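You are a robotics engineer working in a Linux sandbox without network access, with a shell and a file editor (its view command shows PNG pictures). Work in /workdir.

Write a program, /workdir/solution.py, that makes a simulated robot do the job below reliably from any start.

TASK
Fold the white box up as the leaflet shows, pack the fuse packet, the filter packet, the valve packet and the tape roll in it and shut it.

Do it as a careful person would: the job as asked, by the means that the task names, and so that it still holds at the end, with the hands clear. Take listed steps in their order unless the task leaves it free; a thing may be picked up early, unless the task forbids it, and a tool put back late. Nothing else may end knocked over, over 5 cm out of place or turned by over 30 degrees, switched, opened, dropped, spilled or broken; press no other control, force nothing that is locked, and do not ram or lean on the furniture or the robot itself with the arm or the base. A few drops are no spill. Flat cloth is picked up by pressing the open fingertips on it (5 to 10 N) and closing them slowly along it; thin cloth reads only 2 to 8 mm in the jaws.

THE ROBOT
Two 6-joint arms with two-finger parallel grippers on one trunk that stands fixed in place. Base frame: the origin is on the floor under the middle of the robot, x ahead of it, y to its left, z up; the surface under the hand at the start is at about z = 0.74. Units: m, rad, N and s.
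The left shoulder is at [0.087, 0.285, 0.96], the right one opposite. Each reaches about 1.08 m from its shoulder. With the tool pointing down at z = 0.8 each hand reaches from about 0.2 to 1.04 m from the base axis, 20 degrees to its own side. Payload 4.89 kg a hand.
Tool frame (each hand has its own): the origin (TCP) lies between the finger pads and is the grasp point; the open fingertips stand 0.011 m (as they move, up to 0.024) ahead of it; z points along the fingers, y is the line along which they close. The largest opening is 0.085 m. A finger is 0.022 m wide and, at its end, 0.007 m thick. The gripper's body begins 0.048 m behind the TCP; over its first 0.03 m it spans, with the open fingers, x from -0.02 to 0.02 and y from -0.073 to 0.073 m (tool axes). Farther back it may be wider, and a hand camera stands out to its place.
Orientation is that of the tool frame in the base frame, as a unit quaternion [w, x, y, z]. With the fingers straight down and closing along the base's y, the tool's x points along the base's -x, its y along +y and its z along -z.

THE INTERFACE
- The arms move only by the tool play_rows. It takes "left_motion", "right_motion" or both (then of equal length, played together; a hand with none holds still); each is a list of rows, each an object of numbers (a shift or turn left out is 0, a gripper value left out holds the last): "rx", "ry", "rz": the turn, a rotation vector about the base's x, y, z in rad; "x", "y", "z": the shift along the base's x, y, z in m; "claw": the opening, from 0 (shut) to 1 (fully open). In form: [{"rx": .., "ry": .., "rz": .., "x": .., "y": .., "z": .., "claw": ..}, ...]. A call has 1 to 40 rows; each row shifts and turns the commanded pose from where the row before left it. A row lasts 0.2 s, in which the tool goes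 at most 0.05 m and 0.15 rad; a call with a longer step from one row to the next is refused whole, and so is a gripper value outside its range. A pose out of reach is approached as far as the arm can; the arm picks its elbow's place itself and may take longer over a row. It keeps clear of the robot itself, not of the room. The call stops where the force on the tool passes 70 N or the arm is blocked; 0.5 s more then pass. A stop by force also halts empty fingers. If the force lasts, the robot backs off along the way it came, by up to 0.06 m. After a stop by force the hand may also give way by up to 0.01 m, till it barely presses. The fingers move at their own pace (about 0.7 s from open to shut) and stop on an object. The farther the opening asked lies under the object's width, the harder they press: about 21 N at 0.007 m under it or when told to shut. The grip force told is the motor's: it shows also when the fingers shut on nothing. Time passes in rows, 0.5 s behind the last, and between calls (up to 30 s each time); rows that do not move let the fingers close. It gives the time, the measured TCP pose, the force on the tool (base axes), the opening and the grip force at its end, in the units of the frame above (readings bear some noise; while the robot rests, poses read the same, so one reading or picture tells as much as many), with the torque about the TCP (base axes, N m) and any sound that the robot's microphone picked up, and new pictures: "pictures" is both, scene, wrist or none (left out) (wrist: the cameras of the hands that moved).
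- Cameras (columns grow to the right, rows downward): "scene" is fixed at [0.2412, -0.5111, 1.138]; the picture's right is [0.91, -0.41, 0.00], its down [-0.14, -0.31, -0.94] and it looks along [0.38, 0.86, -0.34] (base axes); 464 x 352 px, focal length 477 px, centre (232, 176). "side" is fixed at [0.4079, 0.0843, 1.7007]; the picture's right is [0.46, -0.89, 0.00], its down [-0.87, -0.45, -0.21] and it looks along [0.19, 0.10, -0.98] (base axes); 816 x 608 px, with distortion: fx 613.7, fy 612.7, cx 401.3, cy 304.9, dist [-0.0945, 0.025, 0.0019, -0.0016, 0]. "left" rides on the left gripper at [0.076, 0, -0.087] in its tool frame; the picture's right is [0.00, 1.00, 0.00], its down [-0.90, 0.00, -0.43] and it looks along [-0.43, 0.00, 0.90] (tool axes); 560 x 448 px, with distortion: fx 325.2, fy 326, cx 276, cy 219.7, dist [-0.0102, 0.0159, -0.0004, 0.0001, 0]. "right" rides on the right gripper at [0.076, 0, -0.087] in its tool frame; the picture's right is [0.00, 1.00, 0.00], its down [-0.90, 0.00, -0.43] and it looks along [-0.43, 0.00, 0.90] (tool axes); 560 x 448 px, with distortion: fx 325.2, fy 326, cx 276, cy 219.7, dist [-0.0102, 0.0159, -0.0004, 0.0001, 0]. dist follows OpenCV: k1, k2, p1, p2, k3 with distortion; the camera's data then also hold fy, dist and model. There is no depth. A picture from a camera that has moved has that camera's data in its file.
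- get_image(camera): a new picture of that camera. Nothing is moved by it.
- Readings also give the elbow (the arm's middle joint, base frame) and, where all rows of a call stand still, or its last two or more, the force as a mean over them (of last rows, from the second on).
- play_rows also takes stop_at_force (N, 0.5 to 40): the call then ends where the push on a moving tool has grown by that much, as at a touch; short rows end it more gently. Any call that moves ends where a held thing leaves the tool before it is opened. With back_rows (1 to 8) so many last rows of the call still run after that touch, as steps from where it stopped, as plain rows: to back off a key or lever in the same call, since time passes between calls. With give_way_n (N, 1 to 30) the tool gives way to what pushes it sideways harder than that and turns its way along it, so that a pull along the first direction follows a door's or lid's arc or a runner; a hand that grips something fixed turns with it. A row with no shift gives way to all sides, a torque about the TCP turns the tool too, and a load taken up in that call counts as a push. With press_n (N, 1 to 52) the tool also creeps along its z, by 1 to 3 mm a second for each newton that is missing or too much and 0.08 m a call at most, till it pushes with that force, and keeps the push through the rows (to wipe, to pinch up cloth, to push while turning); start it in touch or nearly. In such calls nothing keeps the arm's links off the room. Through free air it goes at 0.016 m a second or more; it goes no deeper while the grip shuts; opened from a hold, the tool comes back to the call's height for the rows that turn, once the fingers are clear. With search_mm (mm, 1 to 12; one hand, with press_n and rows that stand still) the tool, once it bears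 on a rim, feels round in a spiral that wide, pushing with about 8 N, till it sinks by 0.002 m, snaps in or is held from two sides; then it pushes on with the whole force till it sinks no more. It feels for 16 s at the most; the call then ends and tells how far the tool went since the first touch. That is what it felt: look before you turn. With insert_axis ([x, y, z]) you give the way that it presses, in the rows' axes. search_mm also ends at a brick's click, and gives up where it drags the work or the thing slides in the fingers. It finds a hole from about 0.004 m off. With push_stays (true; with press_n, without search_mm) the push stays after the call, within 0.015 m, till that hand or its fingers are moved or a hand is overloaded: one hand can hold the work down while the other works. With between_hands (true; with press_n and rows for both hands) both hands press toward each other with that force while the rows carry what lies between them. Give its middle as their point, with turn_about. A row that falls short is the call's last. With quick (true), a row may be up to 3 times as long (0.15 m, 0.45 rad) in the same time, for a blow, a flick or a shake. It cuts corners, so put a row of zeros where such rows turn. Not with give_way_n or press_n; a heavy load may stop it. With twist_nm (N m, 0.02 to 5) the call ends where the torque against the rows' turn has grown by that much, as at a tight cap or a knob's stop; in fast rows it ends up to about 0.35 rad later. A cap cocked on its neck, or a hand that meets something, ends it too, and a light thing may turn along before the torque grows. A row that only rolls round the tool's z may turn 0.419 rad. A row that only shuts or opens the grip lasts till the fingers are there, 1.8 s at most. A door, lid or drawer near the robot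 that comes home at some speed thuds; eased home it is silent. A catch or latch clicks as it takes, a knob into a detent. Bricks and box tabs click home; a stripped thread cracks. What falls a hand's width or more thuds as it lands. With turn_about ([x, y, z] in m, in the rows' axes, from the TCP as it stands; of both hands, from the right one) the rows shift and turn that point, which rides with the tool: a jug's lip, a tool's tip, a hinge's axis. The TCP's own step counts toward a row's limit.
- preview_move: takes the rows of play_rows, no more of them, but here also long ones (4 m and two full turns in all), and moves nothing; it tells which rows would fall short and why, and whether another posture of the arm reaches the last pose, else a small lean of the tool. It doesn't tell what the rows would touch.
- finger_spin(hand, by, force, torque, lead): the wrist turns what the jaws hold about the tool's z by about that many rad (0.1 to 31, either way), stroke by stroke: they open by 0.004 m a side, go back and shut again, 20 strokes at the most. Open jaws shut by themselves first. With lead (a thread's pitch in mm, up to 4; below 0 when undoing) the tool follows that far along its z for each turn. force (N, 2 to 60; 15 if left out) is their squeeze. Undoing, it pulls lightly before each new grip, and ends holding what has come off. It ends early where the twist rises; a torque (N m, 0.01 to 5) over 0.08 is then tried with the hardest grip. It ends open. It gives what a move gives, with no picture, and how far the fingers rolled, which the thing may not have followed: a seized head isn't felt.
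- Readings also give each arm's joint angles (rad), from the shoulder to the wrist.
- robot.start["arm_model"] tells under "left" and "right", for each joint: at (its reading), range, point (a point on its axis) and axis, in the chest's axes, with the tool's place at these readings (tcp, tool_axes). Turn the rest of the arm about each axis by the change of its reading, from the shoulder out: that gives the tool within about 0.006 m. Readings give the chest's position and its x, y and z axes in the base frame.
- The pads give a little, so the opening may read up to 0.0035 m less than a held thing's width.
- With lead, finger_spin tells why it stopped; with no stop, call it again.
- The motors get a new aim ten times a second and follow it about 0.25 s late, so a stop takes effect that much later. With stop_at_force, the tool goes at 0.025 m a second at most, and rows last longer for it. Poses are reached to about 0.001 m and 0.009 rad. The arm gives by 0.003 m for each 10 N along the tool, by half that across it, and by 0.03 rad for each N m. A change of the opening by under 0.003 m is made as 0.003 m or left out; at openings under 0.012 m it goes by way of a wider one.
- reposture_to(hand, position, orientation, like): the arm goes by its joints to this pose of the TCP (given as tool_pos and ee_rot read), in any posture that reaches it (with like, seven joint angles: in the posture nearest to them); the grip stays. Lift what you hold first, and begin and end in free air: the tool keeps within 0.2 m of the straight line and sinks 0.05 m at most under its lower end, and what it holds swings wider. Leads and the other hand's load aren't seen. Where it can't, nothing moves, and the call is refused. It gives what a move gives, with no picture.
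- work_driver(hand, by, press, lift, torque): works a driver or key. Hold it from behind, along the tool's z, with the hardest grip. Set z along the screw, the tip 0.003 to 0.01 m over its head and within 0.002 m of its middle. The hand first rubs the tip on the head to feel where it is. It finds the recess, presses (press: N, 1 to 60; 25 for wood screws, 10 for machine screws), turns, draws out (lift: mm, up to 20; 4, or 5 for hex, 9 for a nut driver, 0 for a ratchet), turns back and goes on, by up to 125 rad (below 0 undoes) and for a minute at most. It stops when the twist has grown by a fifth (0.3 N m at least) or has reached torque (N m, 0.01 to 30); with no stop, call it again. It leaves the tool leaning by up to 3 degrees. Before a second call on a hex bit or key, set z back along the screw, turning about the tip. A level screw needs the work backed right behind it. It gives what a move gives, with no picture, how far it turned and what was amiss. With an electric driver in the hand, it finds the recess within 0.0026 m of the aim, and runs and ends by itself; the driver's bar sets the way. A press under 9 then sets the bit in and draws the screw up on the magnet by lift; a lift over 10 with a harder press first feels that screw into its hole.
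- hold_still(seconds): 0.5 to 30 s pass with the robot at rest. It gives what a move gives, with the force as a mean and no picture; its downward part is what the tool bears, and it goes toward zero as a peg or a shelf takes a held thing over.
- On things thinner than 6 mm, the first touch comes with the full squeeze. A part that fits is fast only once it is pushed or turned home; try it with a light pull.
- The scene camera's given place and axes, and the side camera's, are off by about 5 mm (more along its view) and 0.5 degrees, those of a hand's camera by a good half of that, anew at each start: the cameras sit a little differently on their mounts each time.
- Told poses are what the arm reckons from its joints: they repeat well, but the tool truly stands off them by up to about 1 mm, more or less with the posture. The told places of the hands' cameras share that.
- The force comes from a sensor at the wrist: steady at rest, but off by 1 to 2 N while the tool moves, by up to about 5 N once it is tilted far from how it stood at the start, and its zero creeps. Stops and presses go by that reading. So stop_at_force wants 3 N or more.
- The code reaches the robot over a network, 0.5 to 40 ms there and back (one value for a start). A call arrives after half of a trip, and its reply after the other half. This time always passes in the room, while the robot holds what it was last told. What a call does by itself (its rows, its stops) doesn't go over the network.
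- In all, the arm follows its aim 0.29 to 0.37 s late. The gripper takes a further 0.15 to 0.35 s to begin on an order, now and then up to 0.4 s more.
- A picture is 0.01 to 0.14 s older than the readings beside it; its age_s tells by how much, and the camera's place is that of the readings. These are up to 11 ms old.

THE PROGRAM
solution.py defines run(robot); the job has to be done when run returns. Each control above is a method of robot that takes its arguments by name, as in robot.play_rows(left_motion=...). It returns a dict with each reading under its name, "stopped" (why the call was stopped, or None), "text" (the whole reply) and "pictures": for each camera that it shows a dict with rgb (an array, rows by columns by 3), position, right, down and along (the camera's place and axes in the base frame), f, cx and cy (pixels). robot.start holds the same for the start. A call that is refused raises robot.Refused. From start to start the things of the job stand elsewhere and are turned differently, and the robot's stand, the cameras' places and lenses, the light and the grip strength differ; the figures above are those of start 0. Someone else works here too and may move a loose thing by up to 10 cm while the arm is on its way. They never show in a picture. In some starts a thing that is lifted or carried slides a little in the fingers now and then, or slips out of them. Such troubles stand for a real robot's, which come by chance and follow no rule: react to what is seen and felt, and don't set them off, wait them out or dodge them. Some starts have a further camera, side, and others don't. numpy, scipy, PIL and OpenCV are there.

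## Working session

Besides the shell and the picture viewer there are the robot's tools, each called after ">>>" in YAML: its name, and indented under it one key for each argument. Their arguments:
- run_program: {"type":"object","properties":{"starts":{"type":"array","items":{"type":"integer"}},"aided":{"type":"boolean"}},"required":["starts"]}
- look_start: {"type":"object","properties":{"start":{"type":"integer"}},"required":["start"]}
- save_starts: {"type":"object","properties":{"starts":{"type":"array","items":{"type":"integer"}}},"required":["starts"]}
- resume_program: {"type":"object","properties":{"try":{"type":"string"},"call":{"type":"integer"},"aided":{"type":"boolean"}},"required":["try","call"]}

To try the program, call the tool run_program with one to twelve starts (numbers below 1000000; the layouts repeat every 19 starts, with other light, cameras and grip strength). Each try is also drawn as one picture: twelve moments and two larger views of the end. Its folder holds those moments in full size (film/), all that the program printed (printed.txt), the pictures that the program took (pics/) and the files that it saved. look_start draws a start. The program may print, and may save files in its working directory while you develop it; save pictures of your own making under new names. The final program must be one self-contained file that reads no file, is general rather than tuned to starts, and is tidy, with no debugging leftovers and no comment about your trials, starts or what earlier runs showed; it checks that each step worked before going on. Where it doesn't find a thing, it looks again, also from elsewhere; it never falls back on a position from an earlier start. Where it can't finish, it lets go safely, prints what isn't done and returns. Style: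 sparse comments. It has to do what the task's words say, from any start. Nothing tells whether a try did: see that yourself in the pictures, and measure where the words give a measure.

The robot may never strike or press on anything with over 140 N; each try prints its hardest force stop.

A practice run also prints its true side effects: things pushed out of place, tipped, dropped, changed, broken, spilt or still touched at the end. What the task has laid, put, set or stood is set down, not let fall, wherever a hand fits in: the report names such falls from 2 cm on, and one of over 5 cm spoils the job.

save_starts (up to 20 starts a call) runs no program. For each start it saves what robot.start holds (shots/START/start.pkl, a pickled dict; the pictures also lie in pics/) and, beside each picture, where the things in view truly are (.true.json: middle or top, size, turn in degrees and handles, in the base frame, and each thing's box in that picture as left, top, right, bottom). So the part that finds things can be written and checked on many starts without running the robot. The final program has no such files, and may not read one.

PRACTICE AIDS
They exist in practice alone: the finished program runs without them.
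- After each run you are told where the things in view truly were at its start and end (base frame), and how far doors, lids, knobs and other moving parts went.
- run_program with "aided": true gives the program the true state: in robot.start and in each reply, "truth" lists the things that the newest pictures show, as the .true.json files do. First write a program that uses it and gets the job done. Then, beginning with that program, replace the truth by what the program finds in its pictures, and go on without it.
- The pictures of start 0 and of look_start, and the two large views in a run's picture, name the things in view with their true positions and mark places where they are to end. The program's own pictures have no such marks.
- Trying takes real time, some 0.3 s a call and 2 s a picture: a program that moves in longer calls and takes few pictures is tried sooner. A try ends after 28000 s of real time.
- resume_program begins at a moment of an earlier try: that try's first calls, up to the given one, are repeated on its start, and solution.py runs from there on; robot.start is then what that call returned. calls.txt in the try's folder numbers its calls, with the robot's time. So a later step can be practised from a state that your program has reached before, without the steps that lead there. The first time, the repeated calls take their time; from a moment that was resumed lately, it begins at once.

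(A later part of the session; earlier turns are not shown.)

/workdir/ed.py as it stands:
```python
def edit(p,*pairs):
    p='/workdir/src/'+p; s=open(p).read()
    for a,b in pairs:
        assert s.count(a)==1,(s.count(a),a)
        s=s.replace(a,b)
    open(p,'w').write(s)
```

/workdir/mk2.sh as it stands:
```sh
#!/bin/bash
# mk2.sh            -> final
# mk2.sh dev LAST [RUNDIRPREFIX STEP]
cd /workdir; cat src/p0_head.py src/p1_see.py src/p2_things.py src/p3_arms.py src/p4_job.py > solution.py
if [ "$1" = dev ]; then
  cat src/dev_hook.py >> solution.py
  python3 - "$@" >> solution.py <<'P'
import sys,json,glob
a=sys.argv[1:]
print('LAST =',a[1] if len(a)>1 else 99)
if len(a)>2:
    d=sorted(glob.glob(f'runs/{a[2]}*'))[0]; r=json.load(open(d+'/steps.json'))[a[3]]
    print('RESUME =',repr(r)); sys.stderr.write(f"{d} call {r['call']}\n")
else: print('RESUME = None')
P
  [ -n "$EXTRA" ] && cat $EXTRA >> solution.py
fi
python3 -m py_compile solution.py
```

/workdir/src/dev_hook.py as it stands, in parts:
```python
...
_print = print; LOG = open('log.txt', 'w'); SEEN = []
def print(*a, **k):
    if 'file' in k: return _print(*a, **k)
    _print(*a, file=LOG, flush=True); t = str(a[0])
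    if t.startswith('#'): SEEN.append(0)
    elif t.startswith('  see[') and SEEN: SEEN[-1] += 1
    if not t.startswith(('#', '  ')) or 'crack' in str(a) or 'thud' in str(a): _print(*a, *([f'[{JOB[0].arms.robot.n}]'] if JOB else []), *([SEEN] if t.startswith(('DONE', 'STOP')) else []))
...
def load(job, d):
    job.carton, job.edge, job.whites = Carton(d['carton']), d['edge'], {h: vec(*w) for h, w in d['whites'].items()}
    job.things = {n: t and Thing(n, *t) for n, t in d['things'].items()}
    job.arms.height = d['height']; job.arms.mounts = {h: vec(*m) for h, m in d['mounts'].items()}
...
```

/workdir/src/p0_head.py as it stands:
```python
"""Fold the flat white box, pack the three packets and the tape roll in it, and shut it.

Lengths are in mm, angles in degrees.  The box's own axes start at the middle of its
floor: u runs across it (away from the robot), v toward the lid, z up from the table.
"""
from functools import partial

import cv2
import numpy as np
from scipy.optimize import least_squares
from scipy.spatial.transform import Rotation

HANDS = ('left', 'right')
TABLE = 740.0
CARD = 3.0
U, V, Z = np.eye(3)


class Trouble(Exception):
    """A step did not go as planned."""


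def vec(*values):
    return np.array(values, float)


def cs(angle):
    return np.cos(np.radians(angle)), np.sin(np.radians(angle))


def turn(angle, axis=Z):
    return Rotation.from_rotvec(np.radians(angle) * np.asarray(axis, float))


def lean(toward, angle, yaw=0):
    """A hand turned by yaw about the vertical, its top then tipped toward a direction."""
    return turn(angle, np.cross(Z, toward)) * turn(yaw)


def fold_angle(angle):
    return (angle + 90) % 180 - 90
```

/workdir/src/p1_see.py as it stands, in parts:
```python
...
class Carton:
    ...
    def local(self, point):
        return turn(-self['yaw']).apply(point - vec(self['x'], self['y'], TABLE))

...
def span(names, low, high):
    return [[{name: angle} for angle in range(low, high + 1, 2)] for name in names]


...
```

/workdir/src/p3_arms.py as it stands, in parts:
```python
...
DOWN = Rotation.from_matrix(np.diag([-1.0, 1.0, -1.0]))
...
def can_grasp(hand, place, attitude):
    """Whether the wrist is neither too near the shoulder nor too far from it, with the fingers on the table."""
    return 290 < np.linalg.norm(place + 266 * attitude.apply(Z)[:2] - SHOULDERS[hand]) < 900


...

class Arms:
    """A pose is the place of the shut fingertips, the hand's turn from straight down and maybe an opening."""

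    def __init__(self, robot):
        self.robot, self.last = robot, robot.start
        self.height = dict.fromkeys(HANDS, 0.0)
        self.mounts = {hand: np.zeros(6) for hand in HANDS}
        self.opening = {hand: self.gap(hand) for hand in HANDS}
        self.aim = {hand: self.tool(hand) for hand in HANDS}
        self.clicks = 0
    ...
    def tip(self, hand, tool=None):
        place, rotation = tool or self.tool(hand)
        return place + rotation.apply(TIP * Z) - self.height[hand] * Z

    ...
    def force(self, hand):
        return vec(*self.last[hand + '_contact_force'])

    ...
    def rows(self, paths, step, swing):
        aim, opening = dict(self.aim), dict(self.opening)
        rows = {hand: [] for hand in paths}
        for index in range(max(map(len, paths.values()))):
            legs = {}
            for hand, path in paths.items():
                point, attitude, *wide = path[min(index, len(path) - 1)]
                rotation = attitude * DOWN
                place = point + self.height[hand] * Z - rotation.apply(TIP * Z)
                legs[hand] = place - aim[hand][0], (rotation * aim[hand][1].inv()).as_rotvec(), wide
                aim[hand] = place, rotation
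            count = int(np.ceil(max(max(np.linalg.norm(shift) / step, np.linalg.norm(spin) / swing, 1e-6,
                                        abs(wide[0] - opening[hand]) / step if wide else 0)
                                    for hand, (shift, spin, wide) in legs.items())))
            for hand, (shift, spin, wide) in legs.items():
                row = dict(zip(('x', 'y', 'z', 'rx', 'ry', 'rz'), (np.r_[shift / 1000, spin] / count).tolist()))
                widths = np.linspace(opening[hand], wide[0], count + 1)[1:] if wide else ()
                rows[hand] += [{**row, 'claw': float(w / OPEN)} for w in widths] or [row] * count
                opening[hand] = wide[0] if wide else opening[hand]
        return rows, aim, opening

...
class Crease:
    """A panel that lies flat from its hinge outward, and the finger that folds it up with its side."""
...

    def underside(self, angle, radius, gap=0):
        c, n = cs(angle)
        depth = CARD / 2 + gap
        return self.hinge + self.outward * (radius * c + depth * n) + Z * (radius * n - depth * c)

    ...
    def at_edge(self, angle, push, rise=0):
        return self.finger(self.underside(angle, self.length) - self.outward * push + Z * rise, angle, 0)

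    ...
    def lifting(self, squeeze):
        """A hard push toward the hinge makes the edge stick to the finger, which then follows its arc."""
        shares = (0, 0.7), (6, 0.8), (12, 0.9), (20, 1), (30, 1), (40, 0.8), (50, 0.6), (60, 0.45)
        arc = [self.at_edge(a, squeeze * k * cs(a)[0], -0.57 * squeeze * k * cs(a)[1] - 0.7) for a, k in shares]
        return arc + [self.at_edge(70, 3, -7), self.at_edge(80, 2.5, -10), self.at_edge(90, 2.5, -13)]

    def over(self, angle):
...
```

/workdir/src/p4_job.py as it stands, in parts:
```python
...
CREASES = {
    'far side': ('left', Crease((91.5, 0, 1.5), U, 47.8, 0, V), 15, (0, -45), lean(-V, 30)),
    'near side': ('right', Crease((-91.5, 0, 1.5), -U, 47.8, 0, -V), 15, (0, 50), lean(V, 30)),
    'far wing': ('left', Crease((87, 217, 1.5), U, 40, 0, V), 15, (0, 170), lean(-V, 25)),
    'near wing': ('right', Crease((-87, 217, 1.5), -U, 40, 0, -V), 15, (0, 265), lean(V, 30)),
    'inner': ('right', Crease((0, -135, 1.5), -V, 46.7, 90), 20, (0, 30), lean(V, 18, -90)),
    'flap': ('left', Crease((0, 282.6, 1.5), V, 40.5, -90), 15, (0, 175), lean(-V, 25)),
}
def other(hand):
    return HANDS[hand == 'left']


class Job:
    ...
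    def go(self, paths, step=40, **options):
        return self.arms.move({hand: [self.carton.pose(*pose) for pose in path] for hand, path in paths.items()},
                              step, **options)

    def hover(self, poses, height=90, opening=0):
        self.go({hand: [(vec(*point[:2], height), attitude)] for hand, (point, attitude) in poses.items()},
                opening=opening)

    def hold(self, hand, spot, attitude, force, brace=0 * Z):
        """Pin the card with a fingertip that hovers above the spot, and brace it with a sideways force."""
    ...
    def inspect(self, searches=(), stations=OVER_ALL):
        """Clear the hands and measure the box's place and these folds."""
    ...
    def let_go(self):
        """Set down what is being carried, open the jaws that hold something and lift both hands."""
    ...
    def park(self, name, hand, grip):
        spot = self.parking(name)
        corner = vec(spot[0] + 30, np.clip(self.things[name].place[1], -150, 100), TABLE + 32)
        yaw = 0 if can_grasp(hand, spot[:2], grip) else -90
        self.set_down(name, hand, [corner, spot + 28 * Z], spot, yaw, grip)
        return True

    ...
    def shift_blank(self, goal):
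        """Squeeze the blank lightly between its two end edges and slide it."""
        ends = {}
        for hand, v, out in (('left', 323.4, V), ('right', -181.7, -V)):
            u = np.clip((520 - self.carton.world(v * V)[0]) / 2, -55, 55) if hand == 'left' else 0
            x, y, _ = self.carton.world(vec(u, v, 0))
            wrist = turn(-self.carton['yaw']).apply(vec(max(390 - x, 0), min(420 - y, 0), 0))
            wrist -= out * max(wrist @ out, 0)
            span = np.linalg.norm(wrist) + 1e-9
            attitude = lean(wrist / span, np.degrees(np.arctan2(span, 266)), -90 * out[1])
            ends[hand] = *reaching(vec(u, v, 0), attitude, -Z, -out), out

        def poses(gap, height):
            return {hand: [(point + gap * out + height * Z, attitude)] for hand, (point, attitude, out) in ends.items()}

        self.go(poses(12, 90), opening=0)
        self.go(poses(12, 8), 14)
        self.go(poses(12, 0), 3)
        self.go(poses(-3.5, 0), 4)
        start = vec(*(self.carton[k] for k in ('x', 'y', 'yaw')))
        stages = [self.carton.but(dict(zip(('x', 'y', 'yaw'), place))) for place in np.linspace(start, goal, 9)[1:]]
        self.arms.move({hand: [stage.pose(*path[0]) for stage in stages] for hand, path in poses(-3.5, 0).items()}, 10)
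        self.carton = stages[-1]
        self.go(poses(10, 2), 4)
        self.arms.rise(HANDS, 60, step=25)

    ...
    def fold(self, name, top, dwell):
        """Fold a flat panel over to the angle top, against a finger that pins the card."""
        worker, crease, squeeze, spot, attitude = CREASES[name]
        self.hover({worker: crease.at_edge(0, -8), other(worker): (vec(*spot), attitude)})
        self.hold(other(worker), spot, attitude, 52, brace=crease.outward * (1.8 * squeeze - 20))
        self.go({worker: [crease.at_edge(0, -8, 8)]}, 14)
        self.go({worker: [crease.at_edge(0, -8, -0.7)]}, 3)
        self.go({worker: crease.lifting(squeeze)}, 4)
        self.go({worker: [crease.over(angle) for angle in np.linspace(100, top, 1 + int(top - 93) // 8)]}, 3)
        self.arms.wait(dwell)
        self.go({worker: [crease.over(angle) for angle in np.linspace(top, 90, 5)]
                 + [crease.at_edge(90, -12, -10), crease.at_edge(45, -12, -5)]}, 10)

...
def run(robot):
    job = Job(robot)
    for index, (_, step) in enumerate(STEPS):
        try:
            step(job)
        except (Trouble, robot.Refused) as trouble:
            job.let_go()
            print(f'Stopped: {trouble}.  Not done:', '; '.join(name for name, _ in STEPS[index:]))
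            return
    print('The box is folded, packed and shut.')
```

```bash
cd /workdir; tail -14 runs/060_start1/moves.txt | cut -c1-200; echo; sed -n '243,249p' runs/060_start4/moves.txt | cut -c1-330; echo; sed -n '125,132p;156,162p' runs/060_start17/moves.txt | cut -c1-160;  sed -n '126,132p' runs/060_start11/moves.txt | cut -c1-160
```

```text
55 116.3 shift_blank square_blank L[ 54.7 346.7  93.9] F[ 0.9 -1.1 -0.8] o0.0 R[   0.  -205.2   90.2] F[ 0.2  0.  -0.2] o0.0
56 118.2 shift_blank square_blank L[ 55.2 346.1  11.8] F[ 0.4 -1.  -0.2] o0.0 R[  -0.  -204.3    8.2] F[0.4 0.  0. ] o0.0
57 119.5 shift_blank square_blank L[ 55.1 346.1   3.6] F[ 0.6 -2.   0. ] o0.0 R[   0.4 -204.5    0. ] F[ 0.4 -0.2  0.4] o0.0
58 120.9 shift_blank square_blank L[ 55.6 333.7   3.8] F[-4.8  7.2  2.3] o0.0 R[  -0.4 -193.1    0.4] F[ 5.2 -8.3 -0.2] o0.0
59 126.4 shift_blank square_blank L[249.2 238.6   3.9] F[ 0.8 -0.3 -0.4] o0.0 R[-101.8 -149.3    0.6] F[0.6 0.3 0. ] o0.0
60 127.8 shift_blank square_blank L[ 55.  344.5   5.9] F[ 0.5 -0.3 -0.3] o0.0 R[  -0.2 -202.8    2.2] F[ 0.1  0.3 -0.3] o0.0
61 129.1 rise shift_blank L[ 55.  344.4  59.2] F[ 0.8 -0.3 -1. ] o0.0 R[  -0.5 -202.7   59.8] F[ 0.  -0.1 -0.6] o0.0
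62 131.5 look look_over_blank L[  0.2 239.7 229.5] F[ 0.2 -0.3 -0.1] o85.1g0 R[  -0.6 -100.2  230.2] F[-0.3 -0.1 -0.5] o85.1g0
63 133.6 shift_blank square_blank L[ 54.6 346.6  90.4] F[ 0.4 -0.3  0.1] o0.0 R[   0.2 -205.4   89.7] F[0.2 0.  0. ] o0.0
64 135.5 shift_blank square_blank L[ 55.2 346.7   7.7] F[0.4 0.1 0. ] o0.0 R[   0.4 -205.2    7.8] F[0.1 0.3 0. ] o0.0
65 136.7 shift_blank square_blank L[ 55.  346.8   0.1] F[ 1.2 -0.7  1.5] o0.0 R[   0.7 -205.3   -0.1] F[-0.6  0.   1.7] o0.0
66 138.2 shift_blank square_blank L[ 55.5 334.1   0.3] F[-2.4  9.7  3.4] o0.0 R[   0.5 -192.8    0.3] F[  1.5 -10.    0.6] o0.0
67 139.6 shift_blank square_blank L[ 76.8 328.3   0.5] F[ 0.9  1.  -0.1] o0.0 R[  -6.3 -194.9    0.2] F[ 0.8 -1.1 -0.3] o0.0 stopped in row 5 (left hand): the force on the tool passed its limit at 70 
68 142.2 rise let_go L[ 76.3 328.4  99.7] F[ 0.4 -1.  -0.8] o0.0 R[  -6.3 -195.1   99.7] F[-0.1  0.1 -0.5] o0.0

243 699.1 set_down stow L[-78.9 388.1 328.7] F[ 0.  -0.9  1. ] o84.8g0 R[-31.8  34.9  28.3] F[-0.1  0.5 -0.4] o34.3g16
244 700.8 set_down stow L[-79.  388.1 328.8] F[ 0.1 -1.   1. ] o84.8g0 R[-31.8  35.    9.2] F[0.9 2.1 6.8] o34.3g16
245 702.4 grip set_down L[-78.8 388.1 328.7] F[ 0.1 -1.1  0.8] o84.8 R[-31.8  35.    9.3] F[1.2 1.  0.4] o44.4g0
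246 703.9 rise set_down L[-78.8 388.  328.7] F[-0.1 -1.2  1. ] o84.8g0 R[-32.3  34.6  99.8] F[ 0.   0.8 -0.6] o44.9
247 707.1 look sight L[-78.8 388.  328.7] F[ 0.7 -0.5  0.9] o84.8g0 R[ -26.3 -137.6   99.8] F[ 0.8  1.  -0.3] o84.8 right hand out of reach, approached as far as the arm can: row 13 (row 13: joint 6 at its end (1 is at the shoulder); short by 0.012 m and 0.105 rad)
248 707.9 look sight L[-78.8 388.  328.7] F[ 0.6 -0.5  0.7] o84.8g0 R[ -26.2 -136.    99.8] F[ 0.4  0.5 -0.3] o84.8g0 right hand out of reach, approached as far as the arm can: row 1 (row 1: joint 6 at its end (1 is at the shoulder); short by 0.001 m and 0.122 rad)
249 708.8 look sight L[-78.8 388.  328.7] F[ 0.7 -0.4  0.7] o84.8 R[ -26.2 -135.9   99.8] F[ 0.7  0.8 -0.2] o84.8 right hand out of reach, approached as far as the arm can: row 1 (row 1: joint 6 at its end (1 is at the shoulder); short by 0.001 m and 0.122 rad)

125 356.4 hover fold L[ 0.  30.3 90.3] F[-0.1  0.6  0.4] o0.0 R[  -0.5 -201.    90.1] F[0.  0.  0.7] o0.0
126 358.2 hold fold L[ 0.1 30.2 10.7] F[-0.7  0.7  0.2] o0.0 R[  -0.5 -200.9   90.2] F[0.1 0.3 0.5] o0.0
127 360.1 hold fold L[ 0.2 31.2  5.4] F[-8.4 -6.9 43.3] o0.0 R[  -0.9 -201.    90.5] F[0.  0.3 0.4] o0.0
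128 361.6 hold fold L[ 0.  27.9  5.2] F[ 1.8 18.7 45. ] o0.0 R[  -0.8 -200.7   90.5] F[0.2 0.1 0.4] o0.0
129 363.4 fold fold_each L[-0.3 27.1  5.2] F[ 0.9 16.  44.6] o0.0 R[  -0.4 -200.6    8.5] F[0.2 0.  0.7] o0.0
130 364.7 fold fold_each L[-0.3 26.7  5.2] F[ 1.3 14.8 44.8] o0.0 R[  -0.5 -200.     0.1] F[0.2 0.  0.3] o0.0
131 366.6 fold fold_each L[-0.8 28.2  6. ] F[-2.1  0.2  2.3] o0.0 R[   0.6 -194.3    0.6] F[-0.1 -0.1  0.4] o0.0 stopped in row 8 (left hand): the force on the 
132 369.1 rise let_go L[-0.5 28.7 98.4] F[-1.4  0.1 -1. ] o0.0 R[  -0.5 -194.4   99.8] F[ 0.2 -0.1  0. ] o0.0
156 432.0 fold fold_each L[ 0.2 28.8  5.3] F[-0.2 15.9 47.1] o0.0 R[  -0.6 -200.2    8.4] F[0.7 0.2 0.5] o0.0
157 433.3 fold fold_each L[ 0.2 28.4  5.3] F[ 0.5 14.5 45.7] o0.0 R[  -0.5 -199.9    0.1] F[ 0.4 -0.1  0.4] o0.0
158 439.3 fold fold_each L[-0.2 29.8  5. ] F[-1.6 19.3 46.1] o0.0 R[  -0.5 -144.8   35.9] F[-0.6 -3.   1.9] o0.0
159 443.6 fold fold_each L[-0.4 29.1  4.9] F[-1.2 17.7 46.1] o0.0 R[   0.  -111.    11.6] F[-0.3 -3.6  4.1] o0.0
160 445.1 wait fold L[-0.4 28.9  5. ] F[-1.1 17.5 46.1] o0.0 R[   0.  -110.9   11.6] F[-0.5 -3.4  3.7] o0.0
161 448.4 fold fold_each L[-0.3 28.   5.1] F[-1.1 14.9 46.1] o0.0 R[  -0.1 -191.6   29. ] F[0.5 0.4 0.2] o0.0
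162 450.1 rise inspect L[ -4.4  24.2 100.8] F[-1.3  0.1 -0.1] o0.0 R[   0.4 -191.3   99.5] F[ 0.4  0.  -0.2] o0.0
126 354.5 hold fold L[ 0.3 30.  10.4] F[-0.3  1.7  0.6] o0.0 R[  -0.4 -201.    89.4] F[-0.6 -0.1  0.2] o0.0
127 356.4 hold fold L[ 0.4 30.3  5.6] F[-10.6  -2.1  38.3] o0.0 R[  -1.  -201.4   90. ] F[-0.8 -0.3  0.2] o0.0
128 357.6 hold fold L[ 0.2 30.1  5.3] F[ 1.  19.9 43.6] o0.0 R[  -1.  -201.1   89.9] F[-0.7 -0.2  0. ] o0.0
129 359.4 fold fold_each L[ 0.4 29.   5.2] F[ 2.3 16.6 43.7] o0.0 R[  -1.2 -200.8    7.7] F[-0.3 -1.   1.2] o0.0
130 360.7 fold fold_each L[ 0.3 28.6  5.2] F[ 2.1 15.9 43.4] o0.0 R[  -1.  -201.3   -0.3] F[-1.4 -0.5  2.3] o0.0
131 366.4 fold fold_each L[ 0.2 30.3  6.1] F[-2.7  2.5  6.1] o0.0 R[  -0.5 -153.3   38.3] F[-0.8 -3.1  1.5] o0.0 stopped in row 27 (left hand): the force on the
132 368.7 rise let_go L[-0.  30.9 97.9] F[-0.1  1.8 -0.3] o0.0 R[  -1.  -152.6  100.2] F[-0.2 -0.5 -0.7] o0.0
```

```bash
cd /workdir; cat > x.py <<'E'

def trial(job):
    worker, crease, squeeze, spot, attitude = CREASES['inner']
    job.hover({worker: crease.at_edge(0, -8), other(worker): (vec(*spot), attitude)})
    job.hold(other(worker), spot, attitude, 52, brace=crease.outward * 16)
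    job.go({worker: [crease.at_edge(0, -8, 8)]}, 14)
    job.go({worker: [crease.at_edge(0, -8, -0.7)]}, 3)
    for pose in [crease.at_edge(0, p, -0.7) for p in (2, 6, 10)] + crease.lifting(squeeze):
        job.go({worker: [pose]}, 2)
        _print(pose[0], job.carton.local(job.arms.tip('right')), job.arms.force('right'), job.carton.local(job.arms.tip('left')), job.arms.force('left'))
    job.go({worker: [crease.at_edge(90, -12, -10)]}, 10)
    job.inspect(span(['rim'], -10, 60) + span(['inner'], -10, 130))
STEPS = STEPS[:5] + (('t', trial),)
E
EXTRA=x.py ./mk2.sh dev 5 060_start17 5
```

```text
runs/060_start17 call 124
```

>>> resume_program:
  try: "runs/060_start17"
  call: 124
  aided: true

```text
start 17: the program ran to its end; ended at 378 s after 23 calls; force stops 0; side effects: none; picture: runs/061_start17/film.png
truly, at the start (base frame, m): white box middle [0.41, 0.055, 0.741], turned -17.0 degrees; fuse packet middle [0.651, 0.225, 0.748], turned 108.0 degrees; white box inside top [0.411, 0.057, 0.743], turned -17.0 degrees; filter packet middle [0.616, 0.136, 0.749], turned -94.0 degrees; valve packet middle [0.609, 0.409, 0.749], turned 175.0 degrees; tape roll middle [0.63, 0.005, 0.748], turned 67.0 degrees; heater bar middle [0.658, -0.21, 0.746], turned 0.0 degrees; drip tray middle [0.658, -0.255, 0.747], turned 0.0 degrees; oblong gasket middle [0.658, -0.315, 0.746], turned 0.0 degrees; white box right front ear middle [0.489, -0.082, 0.741], turned to -0.0 degrees (shut 90.0, open 0.0); white box right side middle [0.521, 0.021, 0.741], turned to 0.0 degrees (shut 90.0, open 0.0); dark lid middle [0.658, -0.402, 0.752], turned 0.0 degrees; white box lid flap middle [0.5, 0.344, 0.741], turned to 0.0 degrees (shut 90.0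, open 0.0); white box wall top middle [0.371, -0.072, 0.741], turned to -0.0 degrees (shut 90.0, open 0.0); white box front wall middle [0.379, -0.046, 0.741], turned to -0.0 degrees (shut 90.0, open 0.0); white box inner wall middle [0.363, -0.098, 0.741], turned to 0.0 degrees (shut 90.0, open 0.0)
truly, at the end (base frame, m): white box middle [0.399, 0.042, 0.741], turned 1.0 degrees; fuse packet middle [0.36, -0.345, 0.748], turned 179.0 degrees; white box inside top [0.399, 0.044, 0.743], turned 1.0 degrees; filter packet middle [0.438, -0.345, 0.749], turned -180.0 degrees; valve packet middle [0.36, -0.27, 0.749], turned 180.0 degrees; tape roll middle [0.438, -0.269, 0.748], turned 67.0 degrees; white box right front ear middle [0.464, -0.036, 0.767], turned to 86.6 degrees (shut 90.0, open 0.0); white box left front ear middle [0.337, -0.043, 0.767], turned to 79.3 degrees (shut 90.0, open 0.0); white box inner wall middle [0.402, -0.113, 0.756], turned to 34.5 degrees (shut 90.0, open 0.0); white box wall top middle [0.402, -0.091, 0.742], turned to 1.1 degrees (shut 90.0, open 0.0); white box front wall middle [0.401, -0.063, 0.742], turned to 0.2 degrees (shut 90.0, open 0.0); white box lid middle [0.395, 0.249, 0.742], turned to -0.0 degrees (shut 90.0, open 0.0); white box lid flap middle [0.393, 0.344, 0.742], turned to 0.0 degrees (shut 90.0, open 0.0); white box right lid wing middle [0.5, 0.254, 0.742], turned to 0.0 degrees (shut 90.0, open 0.0); white box left lid wing middle [0.289, 0.249, 0.742], turned to 0.0 degrees (shut 90.0, open 0.0); white box right side middle [0.492, 0.044, 0.766], turned to 87.1 degrees (shut 90.0, open 0.0)
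truly, parts that move: white box right front ear turns from 90 (shut) to 0 (open) degrees: -0 at the start, -67.4 to 159.5 on the way, 86.6 at the end; white box right side turns from 90 (shut) to 0 (open) degrees: 0 at the start, 0 to 157.4 on the way, 87.1 at the end; white box lid flap turns from 90 (shut) to 0 (open) degrees: 0 at the start, 0 to 0 on the way, 0 at the end; white box wall top turns from 90 (shut) to 0 (open) degrees: -0 at the start, -0 to 11.7 on the way, 1.1 at the end; white box front wall turns from 90 (shut) to 0 (open) degrees: -0 at the start, -0.2 to 8.4 on the way, 0.2 at the end; white box inner wall turns from 90 (shut) to 0 (open) degrees: 0 at the start, 0 to 70.1 on the way, 34.5 at the end; white box right lid wing turns from 90 (shut) to 0 (open) degrees: 0 at the start, 0 to 0 on the way, 0 at the end; white box lid turns from 90 (shut) to 0 (open) degrees: 0 at the start, -0.7 to 0.1 on the way, -0 at the end
[   0.  -190.7   -0.7] [  -0.6 -196.7    0.2] [ -2.6 -20.    2.2] [-0.2 26.6  5.1] [ 0.7 14.9 44.7]
[   0.  -186.7   -0.7] [  -0.5 -196.2    0.2] [ -1.2 -33.    3.2] [-0.2 26.8  5.1] [ 0.8 16.5 44.9]
[   0.  -182.7   -0.7] [  -0.4 -195.4    0.2] [ -0.1 -41.4   6.4] [-0.1 27.6  5. ] [ 0.4 19.2 45. ]
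[   0.  -178.7   -0.7] [   0.1 -193.1    0.1] [  0.2 -45.9   7. ] [-0.4 28.8  5.1] [-0.2 23.  45.3]
[   0.  -176.7    3.2] [  -0.5 -189.     2.8] [ -0.1 -41.6   2.4] [-0.7 29.   5.1] [-0.7 23.1 45.2]
[   0.  -174.4    6.9] [  -0.2 -187.6    7.1] [  0.6 -43.2   4.6] [-0.7 29.   5.1] [-0.7 22.7 44.8]
[   0.  -171.6   11.5] [   0.3 -185.    13.2] [ -0.8 -44.5  10. ] [-0.7 28.9  5.1] [-0.4 22.7 44.7]
[   0.  -169.9   17.2] [   0.4 -181.6   21.3] [ -1.6 -40.8  15.7] [-0.7 28.9  5.1] [-0.5 22.6 44.6]
[   0.  -170.5   23.8] [   0.5 -176.9   28.5] [ -1.7 -25.   14. ] [-0.7 28.9  5.1] [-0.5 22.2 44.7]
[   0.  -169.5   30.4] [   0.4 -172.8   33.2] [ -0.6 -14.5   9.7] [-0.7 28.9  5.1] [-0.4 21.1 45. ]
[   0.  -166.1   36.1] [   0.4 -167.8   38. ] [ 0.2 -7.8  5. ] [-0.7 28.8  5.1] [-0.6 21.  44.9]
[   0.  -160.4   37.9] [   0.5 -162.1   41.1] [-2.  -8.2  8.4] [-0.7 28.7  5.1] [-0.2 20.9 44.9]
[   0.  -153.1   37.2] [   0.7 -153.3   38. ] [ 0.7 -2.6  1.4] [-0.7 28.6  5.1] [-1.5 19.4 45.5]
[   0.  -145.    35.2] [   0.7 -145.4   36. ] [ 0.3 -3.   1.7] [-0.9 28.2  5.2] [-0.9 18.1 44.6]
DONE 378.0 [147] [1]
```

```bash
cd /workdir
python3 - <<'E'
from ed import edit
edit('p3_arms.py',
('''                legs[hand] = place - aim[hand][0], (rotation * aim[hand][1].inv()).as_rotvec(), wide
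''','''                legs[hand] = place - aim[hand][0], spin_between(aim[hand][1], rotation), wide
'''),
('''class Arms:
''','''def spin_between(start, end):
    """The rotation vector from one to the other, the way round that does not wind the wrist up."""
    spin = (end * start.inv()).as_rotvec()
    halfway = Rotation.from_rotvec(spin / 2) * start * DOWN.inv()
    return spin * (1 - 2 * np.pi / np.linalg.norm(spin)) if halfway.magnitude() > 2.6 else spin


class Arms:
'''),
('''    def underside(self''','''    def shifted(self, outward):
        return Crease(self.hinge + outward * self.outward, self.outward, self.length, self.yaw, self.away)

    def underside(self'''),
('''        shares = (0, 0.7), (6, 0.8), (12, 0.9), (20, 1), (30, 1), (40, 0.8), (50, 0.6), (60, 0.45)
        arc = [self.at_edge(a, squeeze * k * cs(a)[0], -0.57 * squeeze * k * cs(a)[1] - 0.7) for a, k in shares]
        return arc + [self.at_edge(70, 3, -7), self.at_edge(80, 2.5, -10), self.at_edge(90, 2.5, -13)]
''','''        arc = ((0, 0.85, -0.7), (6, 0.9, -1.2), (12, 1, -2), (20, 1, -3.2), (30, 0.9, -4.5), (40, 0.7, -5.5),
               (50, 0.5, -7), (60, 0.35, -9), (70, 0.25, -11), (80, 0.2, -12), (90, 0.2, -13))
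        return [self.at_edge(angle, squeeze * share, rise) for angle, share, rise in arc]
'''))
edit('p4_job.py',
('''        yaw = 0 if can_grasp(hand, spot[:2], grip) else -90
''','''        yaw = 0 if hand == 'left' or can_grasp(hand, spot[:2], grip) else -90
'''),
('''for hand, path in poses(-3.5, 0).items()}, 10)''','''for hand, path in poses(-3.5, 1).items()},
                       10, may_stop=True)'''),
('''        self.go(poses(-3.5, 0), 4)
''','''        self.go(poses(-3.5, 0), 4)
        self.go(poses(-3.5, 1), 4)
'''),
('''52, brace=crease.outward * (1.8 * squeeze - 20))''','''52, brace=13 * crease.outward)'''),
('''        self.go({worker: [crease.at_edge(0, -8, -0.7)]}, 3)
''','''        self.go({worker: [crease.at_edge(0, -8, -0.7), crease.at_edge(0, 3, -0.7)]}, 3)
        met = self.carton.local(self.arms.tip(worker)) - crease.at_edge(0, 0)[0]
        crease = crease.shifted(met @ crease.outward if self.carton[name] < 10 else 0)
'''),
('''V), 15, (0, -45)''','''V), 10, (0, -45)'''),
('''V), 15, (0, 50)''','''V), 10, (0, 50)'''),
('''V), 15, (0, 170)''','''V), 10, (0, 170)'''),
('''V), 15, (0, 265)''','''V), 10, (0, 265)'''),
('''20, (0, 30)''','''11, (0, 30)'''),
('''-90), 15, (0, 175)''','''-90), 10, (0, 175)'''),
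('''        try:
            step(job)
        except (Trouble, robot.Refused) as trouble:
            job.let_go()
            print(f'Stopped: {trouble}.  Not done:', '; '.join(name for name, _ in STEPS[index:]))
            return
''','''        for _ in range(2):
            try:
                step(job)
                break
            except (Trouble, robot.Refused) as trouble:
                print('Interrupted:', trouble)
                job.let_go()
        else:
            print('Not done:', '; '.join(name for name, _ in STEPS[index:]))
            return
'''))
E
cat > x.py <<'E'

_go = Job.go
def go(self, paths, step=40, **o):
    (hand, path), *rest = paths.items()
    if not rest and len(path) == 11 and step == 4:
        s = f'  {hand[0]} met {self.carton.local(self.arms.tip(hand))} N {self.arms.force(hand)}'
        for part in (path[:1], path[1:4], path[4:7], path[7:]):
            _go(self, {hand: part}, step, **o)
            s += f' | {self.arms.force(hand).round()} {(self.carton.local(self.arms.tip(hand)) - part[-1][0]).round()}'
        print(s, 'pin', self.arms.force(other(hand)).round())
        return True
    return _go(self, paths, step, **o)
Job.go = go
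E
EXTRA=x.py ./mk2.sh dev 99
```

```text
(no output)
```

>>> run_program:
  starts: [1,17,18,4]
  aided: true

```text
start 1: the program ran to its end; ended at 853 s after 328 calls; force stops 0; side effects: none; picture: runs/062_start1/film.png
truly, at the start (base frame, m): white box middle [0.448, 0.011, 0.741], turned 36.0 degrees; fuse packet middle [0.614, 0.26, 0.748], turned 2.0 degrees; white box inside top [0.447, 0.012, 0.743], turned 36.0 degrees; filter packet middle [0.671, 0.097, 0.749], turned 142.0 degrees; valve packet middle [0.737, 0.244, 0.749], turned -162.0 degrees; tape roll middle [0.703, -0.078, 0.748], turned 64.0 degrees; heater bar middle [0.708, -0.26, 0.746], turned 0.0 degrees; drip tray middle [0.708, -0.305, 0.747], turned 0.0 degrees; oblong gasket middle [0.708, -0.365, 0.746], turned 0.0 degrees; dark lid middle [0.708, -0.453, 0.752], turned 0.0 degrees; white box inner wall middle [0.542, -0.119, 0.741], turned to -0.0 degrees (shut 90.0, open 0.0); white box wall top middle [0.526, -0.097, 0.741], turned to -0.0 degrees (shut 90.0, open 0.0); white box front wall middle [0.51, -0.075, 0.741], turned to -0.0 degrees (shut 90.0, open 0.0); white box right front ear middle [0.605, -0.008, 0.741], turned to -0.0 degrees (shut 90.0, open 0.0); white box left front ear middle [0.418, -0.144, 0.741], turned to -0.0 degrees (shut 90.0, open 0.0); white box right lid wing middle [0.41, 0.242, 0.741], turned to 0.0 degrees (shut 90.0, open 0.0)
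truly, at the end (base frame, m): white box middle [0.443, -0.053, 0.741], turned 1.0 degrees; fuse packet middle [0.409, -0.016, 0.751], turned 90.0 degrees; white box inside top [0.443, -0.051, 0.743], turned 1.0 degrees; filter packet middle [0.476, -0.017, 0.752], turned -90.0 degrees; valve packet middle [0.41, -0.08, 0.752], turned -90.0 degrees; tape roll middle [0.477, -0.079, 0.751], turned 158.0 degrees; white box wall top middle [0.444, -0.131, 0.79], turned to 78.1 degrees (shut 90.0, open 0.0); white box lid middle [0.443, -0.046, 0.788], turned to 93.7 degrees (shut 90.0, open 0.0); white box inner wall middle [0.444, -0.127, 0.767], turned to 100.8 degrees (shut 90.0, open 0.0); white box front wall middle [0.444, -0.134, 0.766], turned to 89.5 degrees (shut 90.0, open 0.0); white box lid flap middle [0.444, -0.123, 0.766], turned to 86.0 degrees (shut 90.0, open 0.0); white box right front ear middle [0.506, -0.13, 0.765], turned to 89.6 degrees (shut 90.0, open 0.0); white box left front ear middle [0.382, -0.132, 0.765], turned to 89.6 degrees (shut 90.0, open 0.0); white box right lid wing middle [0.529, -0.047, 0.769], turned to 95.4 degrees (shut 90.0, open 0.0); white box left lid wing middle [0.358, -0.049, 0.769], turned to 94.6 degrees (shut 90.0, open 0.0); white box right side middle [0.535, -0.052, 0.766], turned to 90.8 degrees (shut 90.0, open 0.0)
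truly, parts that move: white box inner wall turns from 90 (shut) to 0 (open) degrees: -0 at the start, -0 to 152.5 on the way, 100.8 at the end; white box wall top turns from 90 (shut) to 0 (open) degrees: -0 at the start, -0.6 to 80.6 on the way, 78.1 at the end; white box front wall turns from 90 (shut) to 0 (open) degrees: -0 at the start, -0.2 to 90.7 on the way, 89.5 at the end; white box right front ear turns from 90 (shut) to 0 (open) degrees: -0 at the start, -68.3 to 156.1 on the way, 89.6 at the end; white box left front ear turns from 90 (shut) to 0 (open) degrees: -0 at the start, -69 to 150.7 on the way, 89.6 at the end; white box right lid wing turns from 90 (shut) to 0 (open) degrees: 0 at the start, 0 to 161.6 on the way, 95.4 at the end; white box right back ear turns from 90 (shut) to 0 (open) degrees: 0 at the start, -68.3 to 157.9 on the way, 91.4 at the end; white box right side turns from 90 (shut) to 0 (open) degrees: 0 at the start, 0 to 157.7 on the way, 90.8 at the end
Interrupted: the grip missed the tape roll [10]
DONE 852.6 [328] [0, 0, 1, 2, 2, 1, 2, 3, 1, 1, 1]

start 17: the program ran to its end; ended at 842 s after 318 calls; force stops 0; side effects: none; picture: runs/062_start17/film.png
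truly, at the start (base frame, m): white box middle [0.41, 0.055, 0.741], turned -17.0 degrees; fuse packet middle [0.651, 0.225, 0.748], turned 108.0 degrees; white box inside top [0.411, 0.057, 0.743], turned -17.0 degrees; filter packet middle [0.616, 0.136, 0.749], turned -94.0 degrees; valve packet middle [0.609, 0.409, 0.749], turned 175.0 degrees; tape roll middle [0.63, 0.005, 0.748], turned 67.0 degrees; heater bar middle [0.658, -0.21, 0.746], turned 0.0 degrees; drip tray middle [0.658, -0.255, 0.747], turned 0.0 degrees; oblong gasket middle [0.658, -0.315, 0.746], turned 0.0 degrees; white box right front ear middle [0.489, -0.082, 0.741], turned to -0.0 degrees (shut 90.0, open 0.0); white box right side middle [0.521, 0.021, 0.741], turned to 0.0 degrees (shut 90.0, open 0.0); dark lid middle [0.658, -0.402, 0.752], turned 0.0 degrees; white box lid flap middle [0.5, 0.344, 0.741], turned to 0.0 degrees (shut 90.0, open 0.0); white box wall top middle [0.371, -0.072, 0.741], turned to -0.0 degrees (shut 90.0, open 0.0); white box front wall middle [0.379, -0.046, 0.741], turned to -0.0 degrees (shut 90.0, open 0.0); white box inner wall middle [0.363, -0.098, 0.741], turned to 0.0 degrees (shut 90.0, open 0.0)
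truly, at the end (base frame, m): white box middle [0.395, -0.055, 0.741], turned 1.0 degrees; fuse packet middle [0.361, -0.025, 0.751], turned -89.0 degrees; white box inside top [0.395, -0.054, 0.743], turned 1.0 degrees; filter packet middle [0.427, -0.024, 0.752], turned -89.0 degrees; valve packet middle [0.363, -0.087, 0.752], turned -89.0 degrees; tape roll middle [0.429, -0.087, 0.751], turned 158.0 degrees; white box wall top middle [0.396, -0.134, 0.79], turned to 78.1 degrees (shut 90.0, open 0.0); white box lid middle [0.394, -0.048, 0.788], turned to 93.6 degrees (shut 90.0, open 0.0); white box inner wall middle [0.396, -0.13, 0.767], turned to 100.9 degrees (shut 90.0, open 0.0); white box lid flap middle [0.396, -0.125, 0.767], turned to 86.1 degrees (shut 90.0, open 0.0); white box front wall middle [0.396, -0.137, 0.766], turned to 89.5 degrees (shut 90.0, open 0.0); white box right front ear middle [0.458, -0.133, 0.765], turned to 89.6 degrees (shut 90.0, open 0.0); white box left front ear middle [0.334, -0.135, 0.765], turned to 89.6 degrees (shut 90.0, open 0.0); white box right lid wing middle [0.48, -0.05, 0.769], turned to 95.4 degrees (shut 90.0, open 0.0); white box left lid wing middle [0.309, -0.052, 0.769], turned to 95.2 degrees (shut 90.0, open 0.0); white box right side middle [0.486, -0.054, 0.766], turned to 90.8 degrees (shut 90.0, open 0.0)
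truly, parts that move: white box right front ear turns from 90 (shut) to 0 (open) degrees: -0 at the start, -68.9 to 158.3 on the way, 89.6 at the end; white box right side turns from 90 (shut) to 0 (open) degrees: 0 at the start, 0 to 157.8 on the way, 90.8 at the end; white box lid flap turns from 90 (shut) to 0 (open) degrees: 0 at the start, 0 to 117.6 on the way, 86.1 at the end; white box wall top turns from 90 (shut) to 0 (open) degrees: -0 at the start, -0 to 80.4 on the way, 78.1 at the end; white box front wall turns from 90 (shut) to 0 (open) degrees: -0 at the start, -0.2 to 90.7 on the way, 89.5 at the end; white box inner wall turns from 90 (shut) to 0 (open) degrees: 0 at the start, 0 to 151.8 on the way, 100.9 at the end; white box right lid wing turns from 90 (shut) to 0 (open) degrees: 0 at the start, 0 to 161.6 on the way, 95.4 at the end; white box lid turns from 90 (shut) to 0 (open) degrees: 0 at the start, -0.4 to 93.6 on the way, 93.6 at the end
DONE 841.6 [318] [0, 0, 1, 2, 2, 1, 2, 3, 1, 1, 1]

start 18: the program ran to its end; ended at 844 s after 324 calls; force stops 0; side effects: none; picture: runs/062_start18/film.png
truly, at the start (base frame, m): white box middle [0.434, -0.002, 0.741], turned 23.0 degrees; fuse packet middle [0.696, 0.258, 0.748], turned -150.0 degrees; white box inside top [0.433, 0.0, 0.743], turned 23.0 degrees; filter packet middle [0.558, 0.216, 0.749], turned 79.0 degrees; valve packet middle [0.643, 0.127, 0.749], turned -60.0 degrees; tape roll middle [0.726, 0.164, 0.748], turned 1.0 degrees; white box right lid wing middle [0.447, 0.233, 0.741], turned to 0.0 degrees (shut 90.0, open 0.0); white box right front ear middle [0.582, -0.054, 0.741], turned to -0.0 degrees (shut 90.0, open 0.0); white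 box wall top middle [0.487, -0.124, 0.741], turned to -0.0 degrees (shut 90.0, open 0.0); white box inner wall middle [0.498, -0.148, 0.741], turned to 0.0 degrees (shut 90.0, open 0.0); white box front wall middle [0.476, -0.099, 0.741], turned to -0.0 degrees (shut 90.0, open 0.0); white box right back ear middle [0.498, 0.141, 0.741], turned to 0.0 degrees (shut 90.0, open 0.0); white box right side middle [0.54, 0.045, 0.741], turned to 0.0 degrees (shut 90.0, open 0.0); heater bar middle [0.658, -0.26, 0.746], turned 0.0 degrees; white box left front ear middle [0.371, -0.146, 0.741], turned to -0.0 degrees (shut 90.0, open 0.0); white box lid middle [0.352, 0.188, 0.741], turned to 0.0 degrees (shut 90.0, open 0.0)
truly, at the end (base frame, m): white box middle [0.392, -0.055, 0.741], turned 1.0 degrees; fuse packet middle [0.359, -0.02, 0.751], turned -90.0 degrees; white box inside top [0.392, -0.053, 0.743], turned 1.0 degrees; filter packet middle [0.425, -0.02, 0.752], turned 91.0 degrees; valve packet middle [0.36, -0.084, 0.752], turned 91.0 degrees; tape roll middle [0.425, -0.082, 0.751], turned 92.0 degrees; white box wall top middle [0.394, -0.133, 0.79], turned to 77.3 degrees (shut 90.0, open 0.0); white box lid middle [0.392, -0.048, 0.788], turned to 93.6 degrees (shut 90.0, open 0.0); white box inner wall middle [0.394, -0.13, 0.767], turned to 101.7 degrees (shut 90.0, open 0.0); white box lid flap middle [0.394, -0.125, 0.767], turned to 86.1 degrees (shut 90.0, open 0.0); white box front wall middle [0.394, -0.137, 0.766], turned to 89.6 degrees (shut 90.0, open 0.0); white box left front ear middle [0.332, -0.135, 0.765], turned to 89.6 degrees (shut 90.0, open 0.0); white box right front ear middle [0.456, -0.132, 0.765], turned to 89.6 degrees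 (shut 90.0, open 0.0); white box left lid wing middle [0.307, -0.052, 0.769], turned to 95.0 degrees (shut 90.0, open 0.0); white box right lid wing middle [0.478, -0.049, 0.769], turned to 95.3 degrees (shut 90.0, open 0.0); white box left side middle [0.301, -0.057, 0.766], turned to 90.6 degrees (shut 90.0, open 0.0)
truly, parts that move: white box right lid wing turns from 90 (shut) to 0 (open) degrees: 0 at the start, 0 to 161.5 on the way, 95.3 at the end; white box right front ear turns from 90 (shut) to 0 (open) degrees: -0 at the start, -64.1 to 156.2 on the way, 89.6 at the end; white box wall top turns from 90 (shut) to 0 (open) degrees: -0 at the start, -0 to 79.7 on the way, 77.3 at the end; white box inner wall turns from 90 (shut) to 0 (open) degrees: 0 at the start, 0 to 153.3 on the way, 101.7 at the end; white box front wall turns from 90 (shut) to 0 (open) degrees: -0 at the start, -0.3 to 90.7 on the way, 89.6 at the end; white box right back ear turns from 90 (shut) to 0 (open) degrees: 0 at the start, -64.1 to 159.6 on the way, 91.1 at the end; white box right side turns from 90 (shut) to 0 (open) degrees: 0 at the start, 0 to 156.4 on the way, 90.6 at the end; white box left front ear turns from 90 (shut) to 0 (open) degrees: -0 at the start, -69.9 to 149.2 on the way, 89.6 at the end
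Interrupted: the grip missed the valve packet [10]
DONE 843.8 [324] [0, 0, 1, 2, 2, 1, 2, 3, 1, 1, 1]

start 4: the program ran to its end; ended at 839 s after 322 calls; force stops 0; side effects: none; picture: runs/062_start4/film.png
truly, at the start (base frame, m): white box middle [0.652, -0.004, 0.741], turned -31.0 degrees; fuse packet middle [0.827, 0.084, 0.751], turned 60.0 degrees; white box inside top [0.653, -0.003, 0.743], turned -31.0 degrees; filter packet middle [0.637, 0.329, 0.749], turned -10.0 degrees; valve packet middle [0.829, -0.042, 0.749], turned 56.0 degrees; tape roll middle [0.788, 0.168, 0.751], turned 56.0 degrees; white box inner wall middle [0.57, -0.141, 0.741], turned to -0.0 degrees (shut 90.0, open 0.0); white box wall top middle [0.584, -0.118, 0.741], turned to -0.0 degrees (shut 90.0, open 0.0); white box front wall middle [0.598, -0.095, 0.741], turned to -0.0 degrees (shut 90.0, open 0.0); white box left front ear middle [0.498, -0.037, 0.742], turned to -0.0 degrees (shut 90.0, open 0.0); white box right front ear middle [0.696, -0.156, 0.741], turned to -0.0 degrees (shut 90.0, open 0.0); white box left lid wing middle [0.67, 0.23, 0.741], turned to 0.0 degrees (shut 90.0, open 0.0); white box left back ear middle [0.608, 0.146, 0.741], turned to 0.0 degrees (shut 90.0, open 0.0); white box left side middle [0.553, 0.055, 0.741], turned to 0.0 degrees (shut 90.0, open 0.0); white box right side middle [0.752, -0.064, 0.741], turned to 0.0 degrees (shut 90.0, open 0.0); white box lid middle [0.759, 0.173, 0.741], turned to 0.0 degrees (shut 90.0, open 0.0)
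truly, at the end (base frame, m): white box middle [0.54, -0.055, 0.741], turned 1.0 degrees; fuse packet middle [0.507, -0.022, 0.751], turned 91.0 degrees; white box inside top [0.54, -0.053, 0.743], turned 1.0 degrees; filter packet middle [0.573, -0.021, 0.752], turned 91.0 degrees; valve packet middle [0.508, -0.085, 0.752], turned 91.0 degrees; tape roll middle [0.573, -0.083, 0.751], turned 151.0 degrees; white box wall top middle [0.541, -0.133, 0.79], turned to 77.5 degrees (shut 90.0, open 0.0); white box lid middle [0.54, -0.048, 0.787], turned to 94.1 degrees (shut 90.0, open 0.0); white box inner wall middle [0.541, -0.129, 0.767], turned to 101.5 degrees (shut 90.0, open 0.0); white box front wall middle [0.541, -0.136, 0.766], turned to 89.6 degrees (shut 90.0, open 0.0); white box lid flap middle [0.541, -0.125, 0.765], turned to 85.7 degrees (shut 90.0, open 0.0); white box right front ear middle [0.603, -0.132, 0.765], turned to 89.6 degrees (shut 90.0, open 0.0); white box left front ear middle [0.479, -0.134, 0.765], turned to 89.6 degrees (shut 90.0, open 0.0); white box right lid wing middle [0.625, -0.049, 0.769], turned to 95.4 degrees (shut 90.0, open 0.0); white box left lid wing middle [0.455, -0.051, 0.769], turned to 94.5 degrees (shut 90.0, open 0.0); white box right side middle [0.631, -0.054, 0.766], turned to 90.6 degrees (shut 90.0, open 0.0)
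truly, parts that move: white box inner wall turns from 90 (shut) to 0 (open) degrees: -0 at the start, -0 to 151.8 on the way, 101.5 at the end; white box wall top turns from 90 (shut) to 0 (open) degrees: -0 at the start, -0 to 79.9 on the way, 77.5 at the end; white box front wall turns from 90 (shut) to 0 (open) degrees: -0 at the start, -0.2 to 90.7 on the way, 89.6 at the end; white box left front ear turns from 90 (shut) to 0 (open) degrees: -0 at the start, -69.6 to 146.4 on the way, 89.6 at the end; white box right front ear turns from 90 (shut) to 0 (open) degrees: -0 at the start, -66.9 to 156.1 on the way, 89.6 at the end; white box left lid wing turns from 90 (shut) to 0 (open) degrees: 0 at the start, 0 to 160.3 on the way, 94.5 at the end; white box left back ear turns from 90 (shut) to 0 (open) degrees: 0 at the start, -69.5 to 159.9 on the way, 91.3 at the end; white box left side turns from 90 (shut) to 0 (open) degrees: 0 at the start, 0 to 158 on the way, 90.6 at the end
Interrupted: stopped in row 20 (right hand): the held thing left the tool; the commanded pose is now the measured one [12]
DONE 839.2 [322] [0, 0, 1, 2, 2, 1, 2, 3, 1, 1, 1]
```

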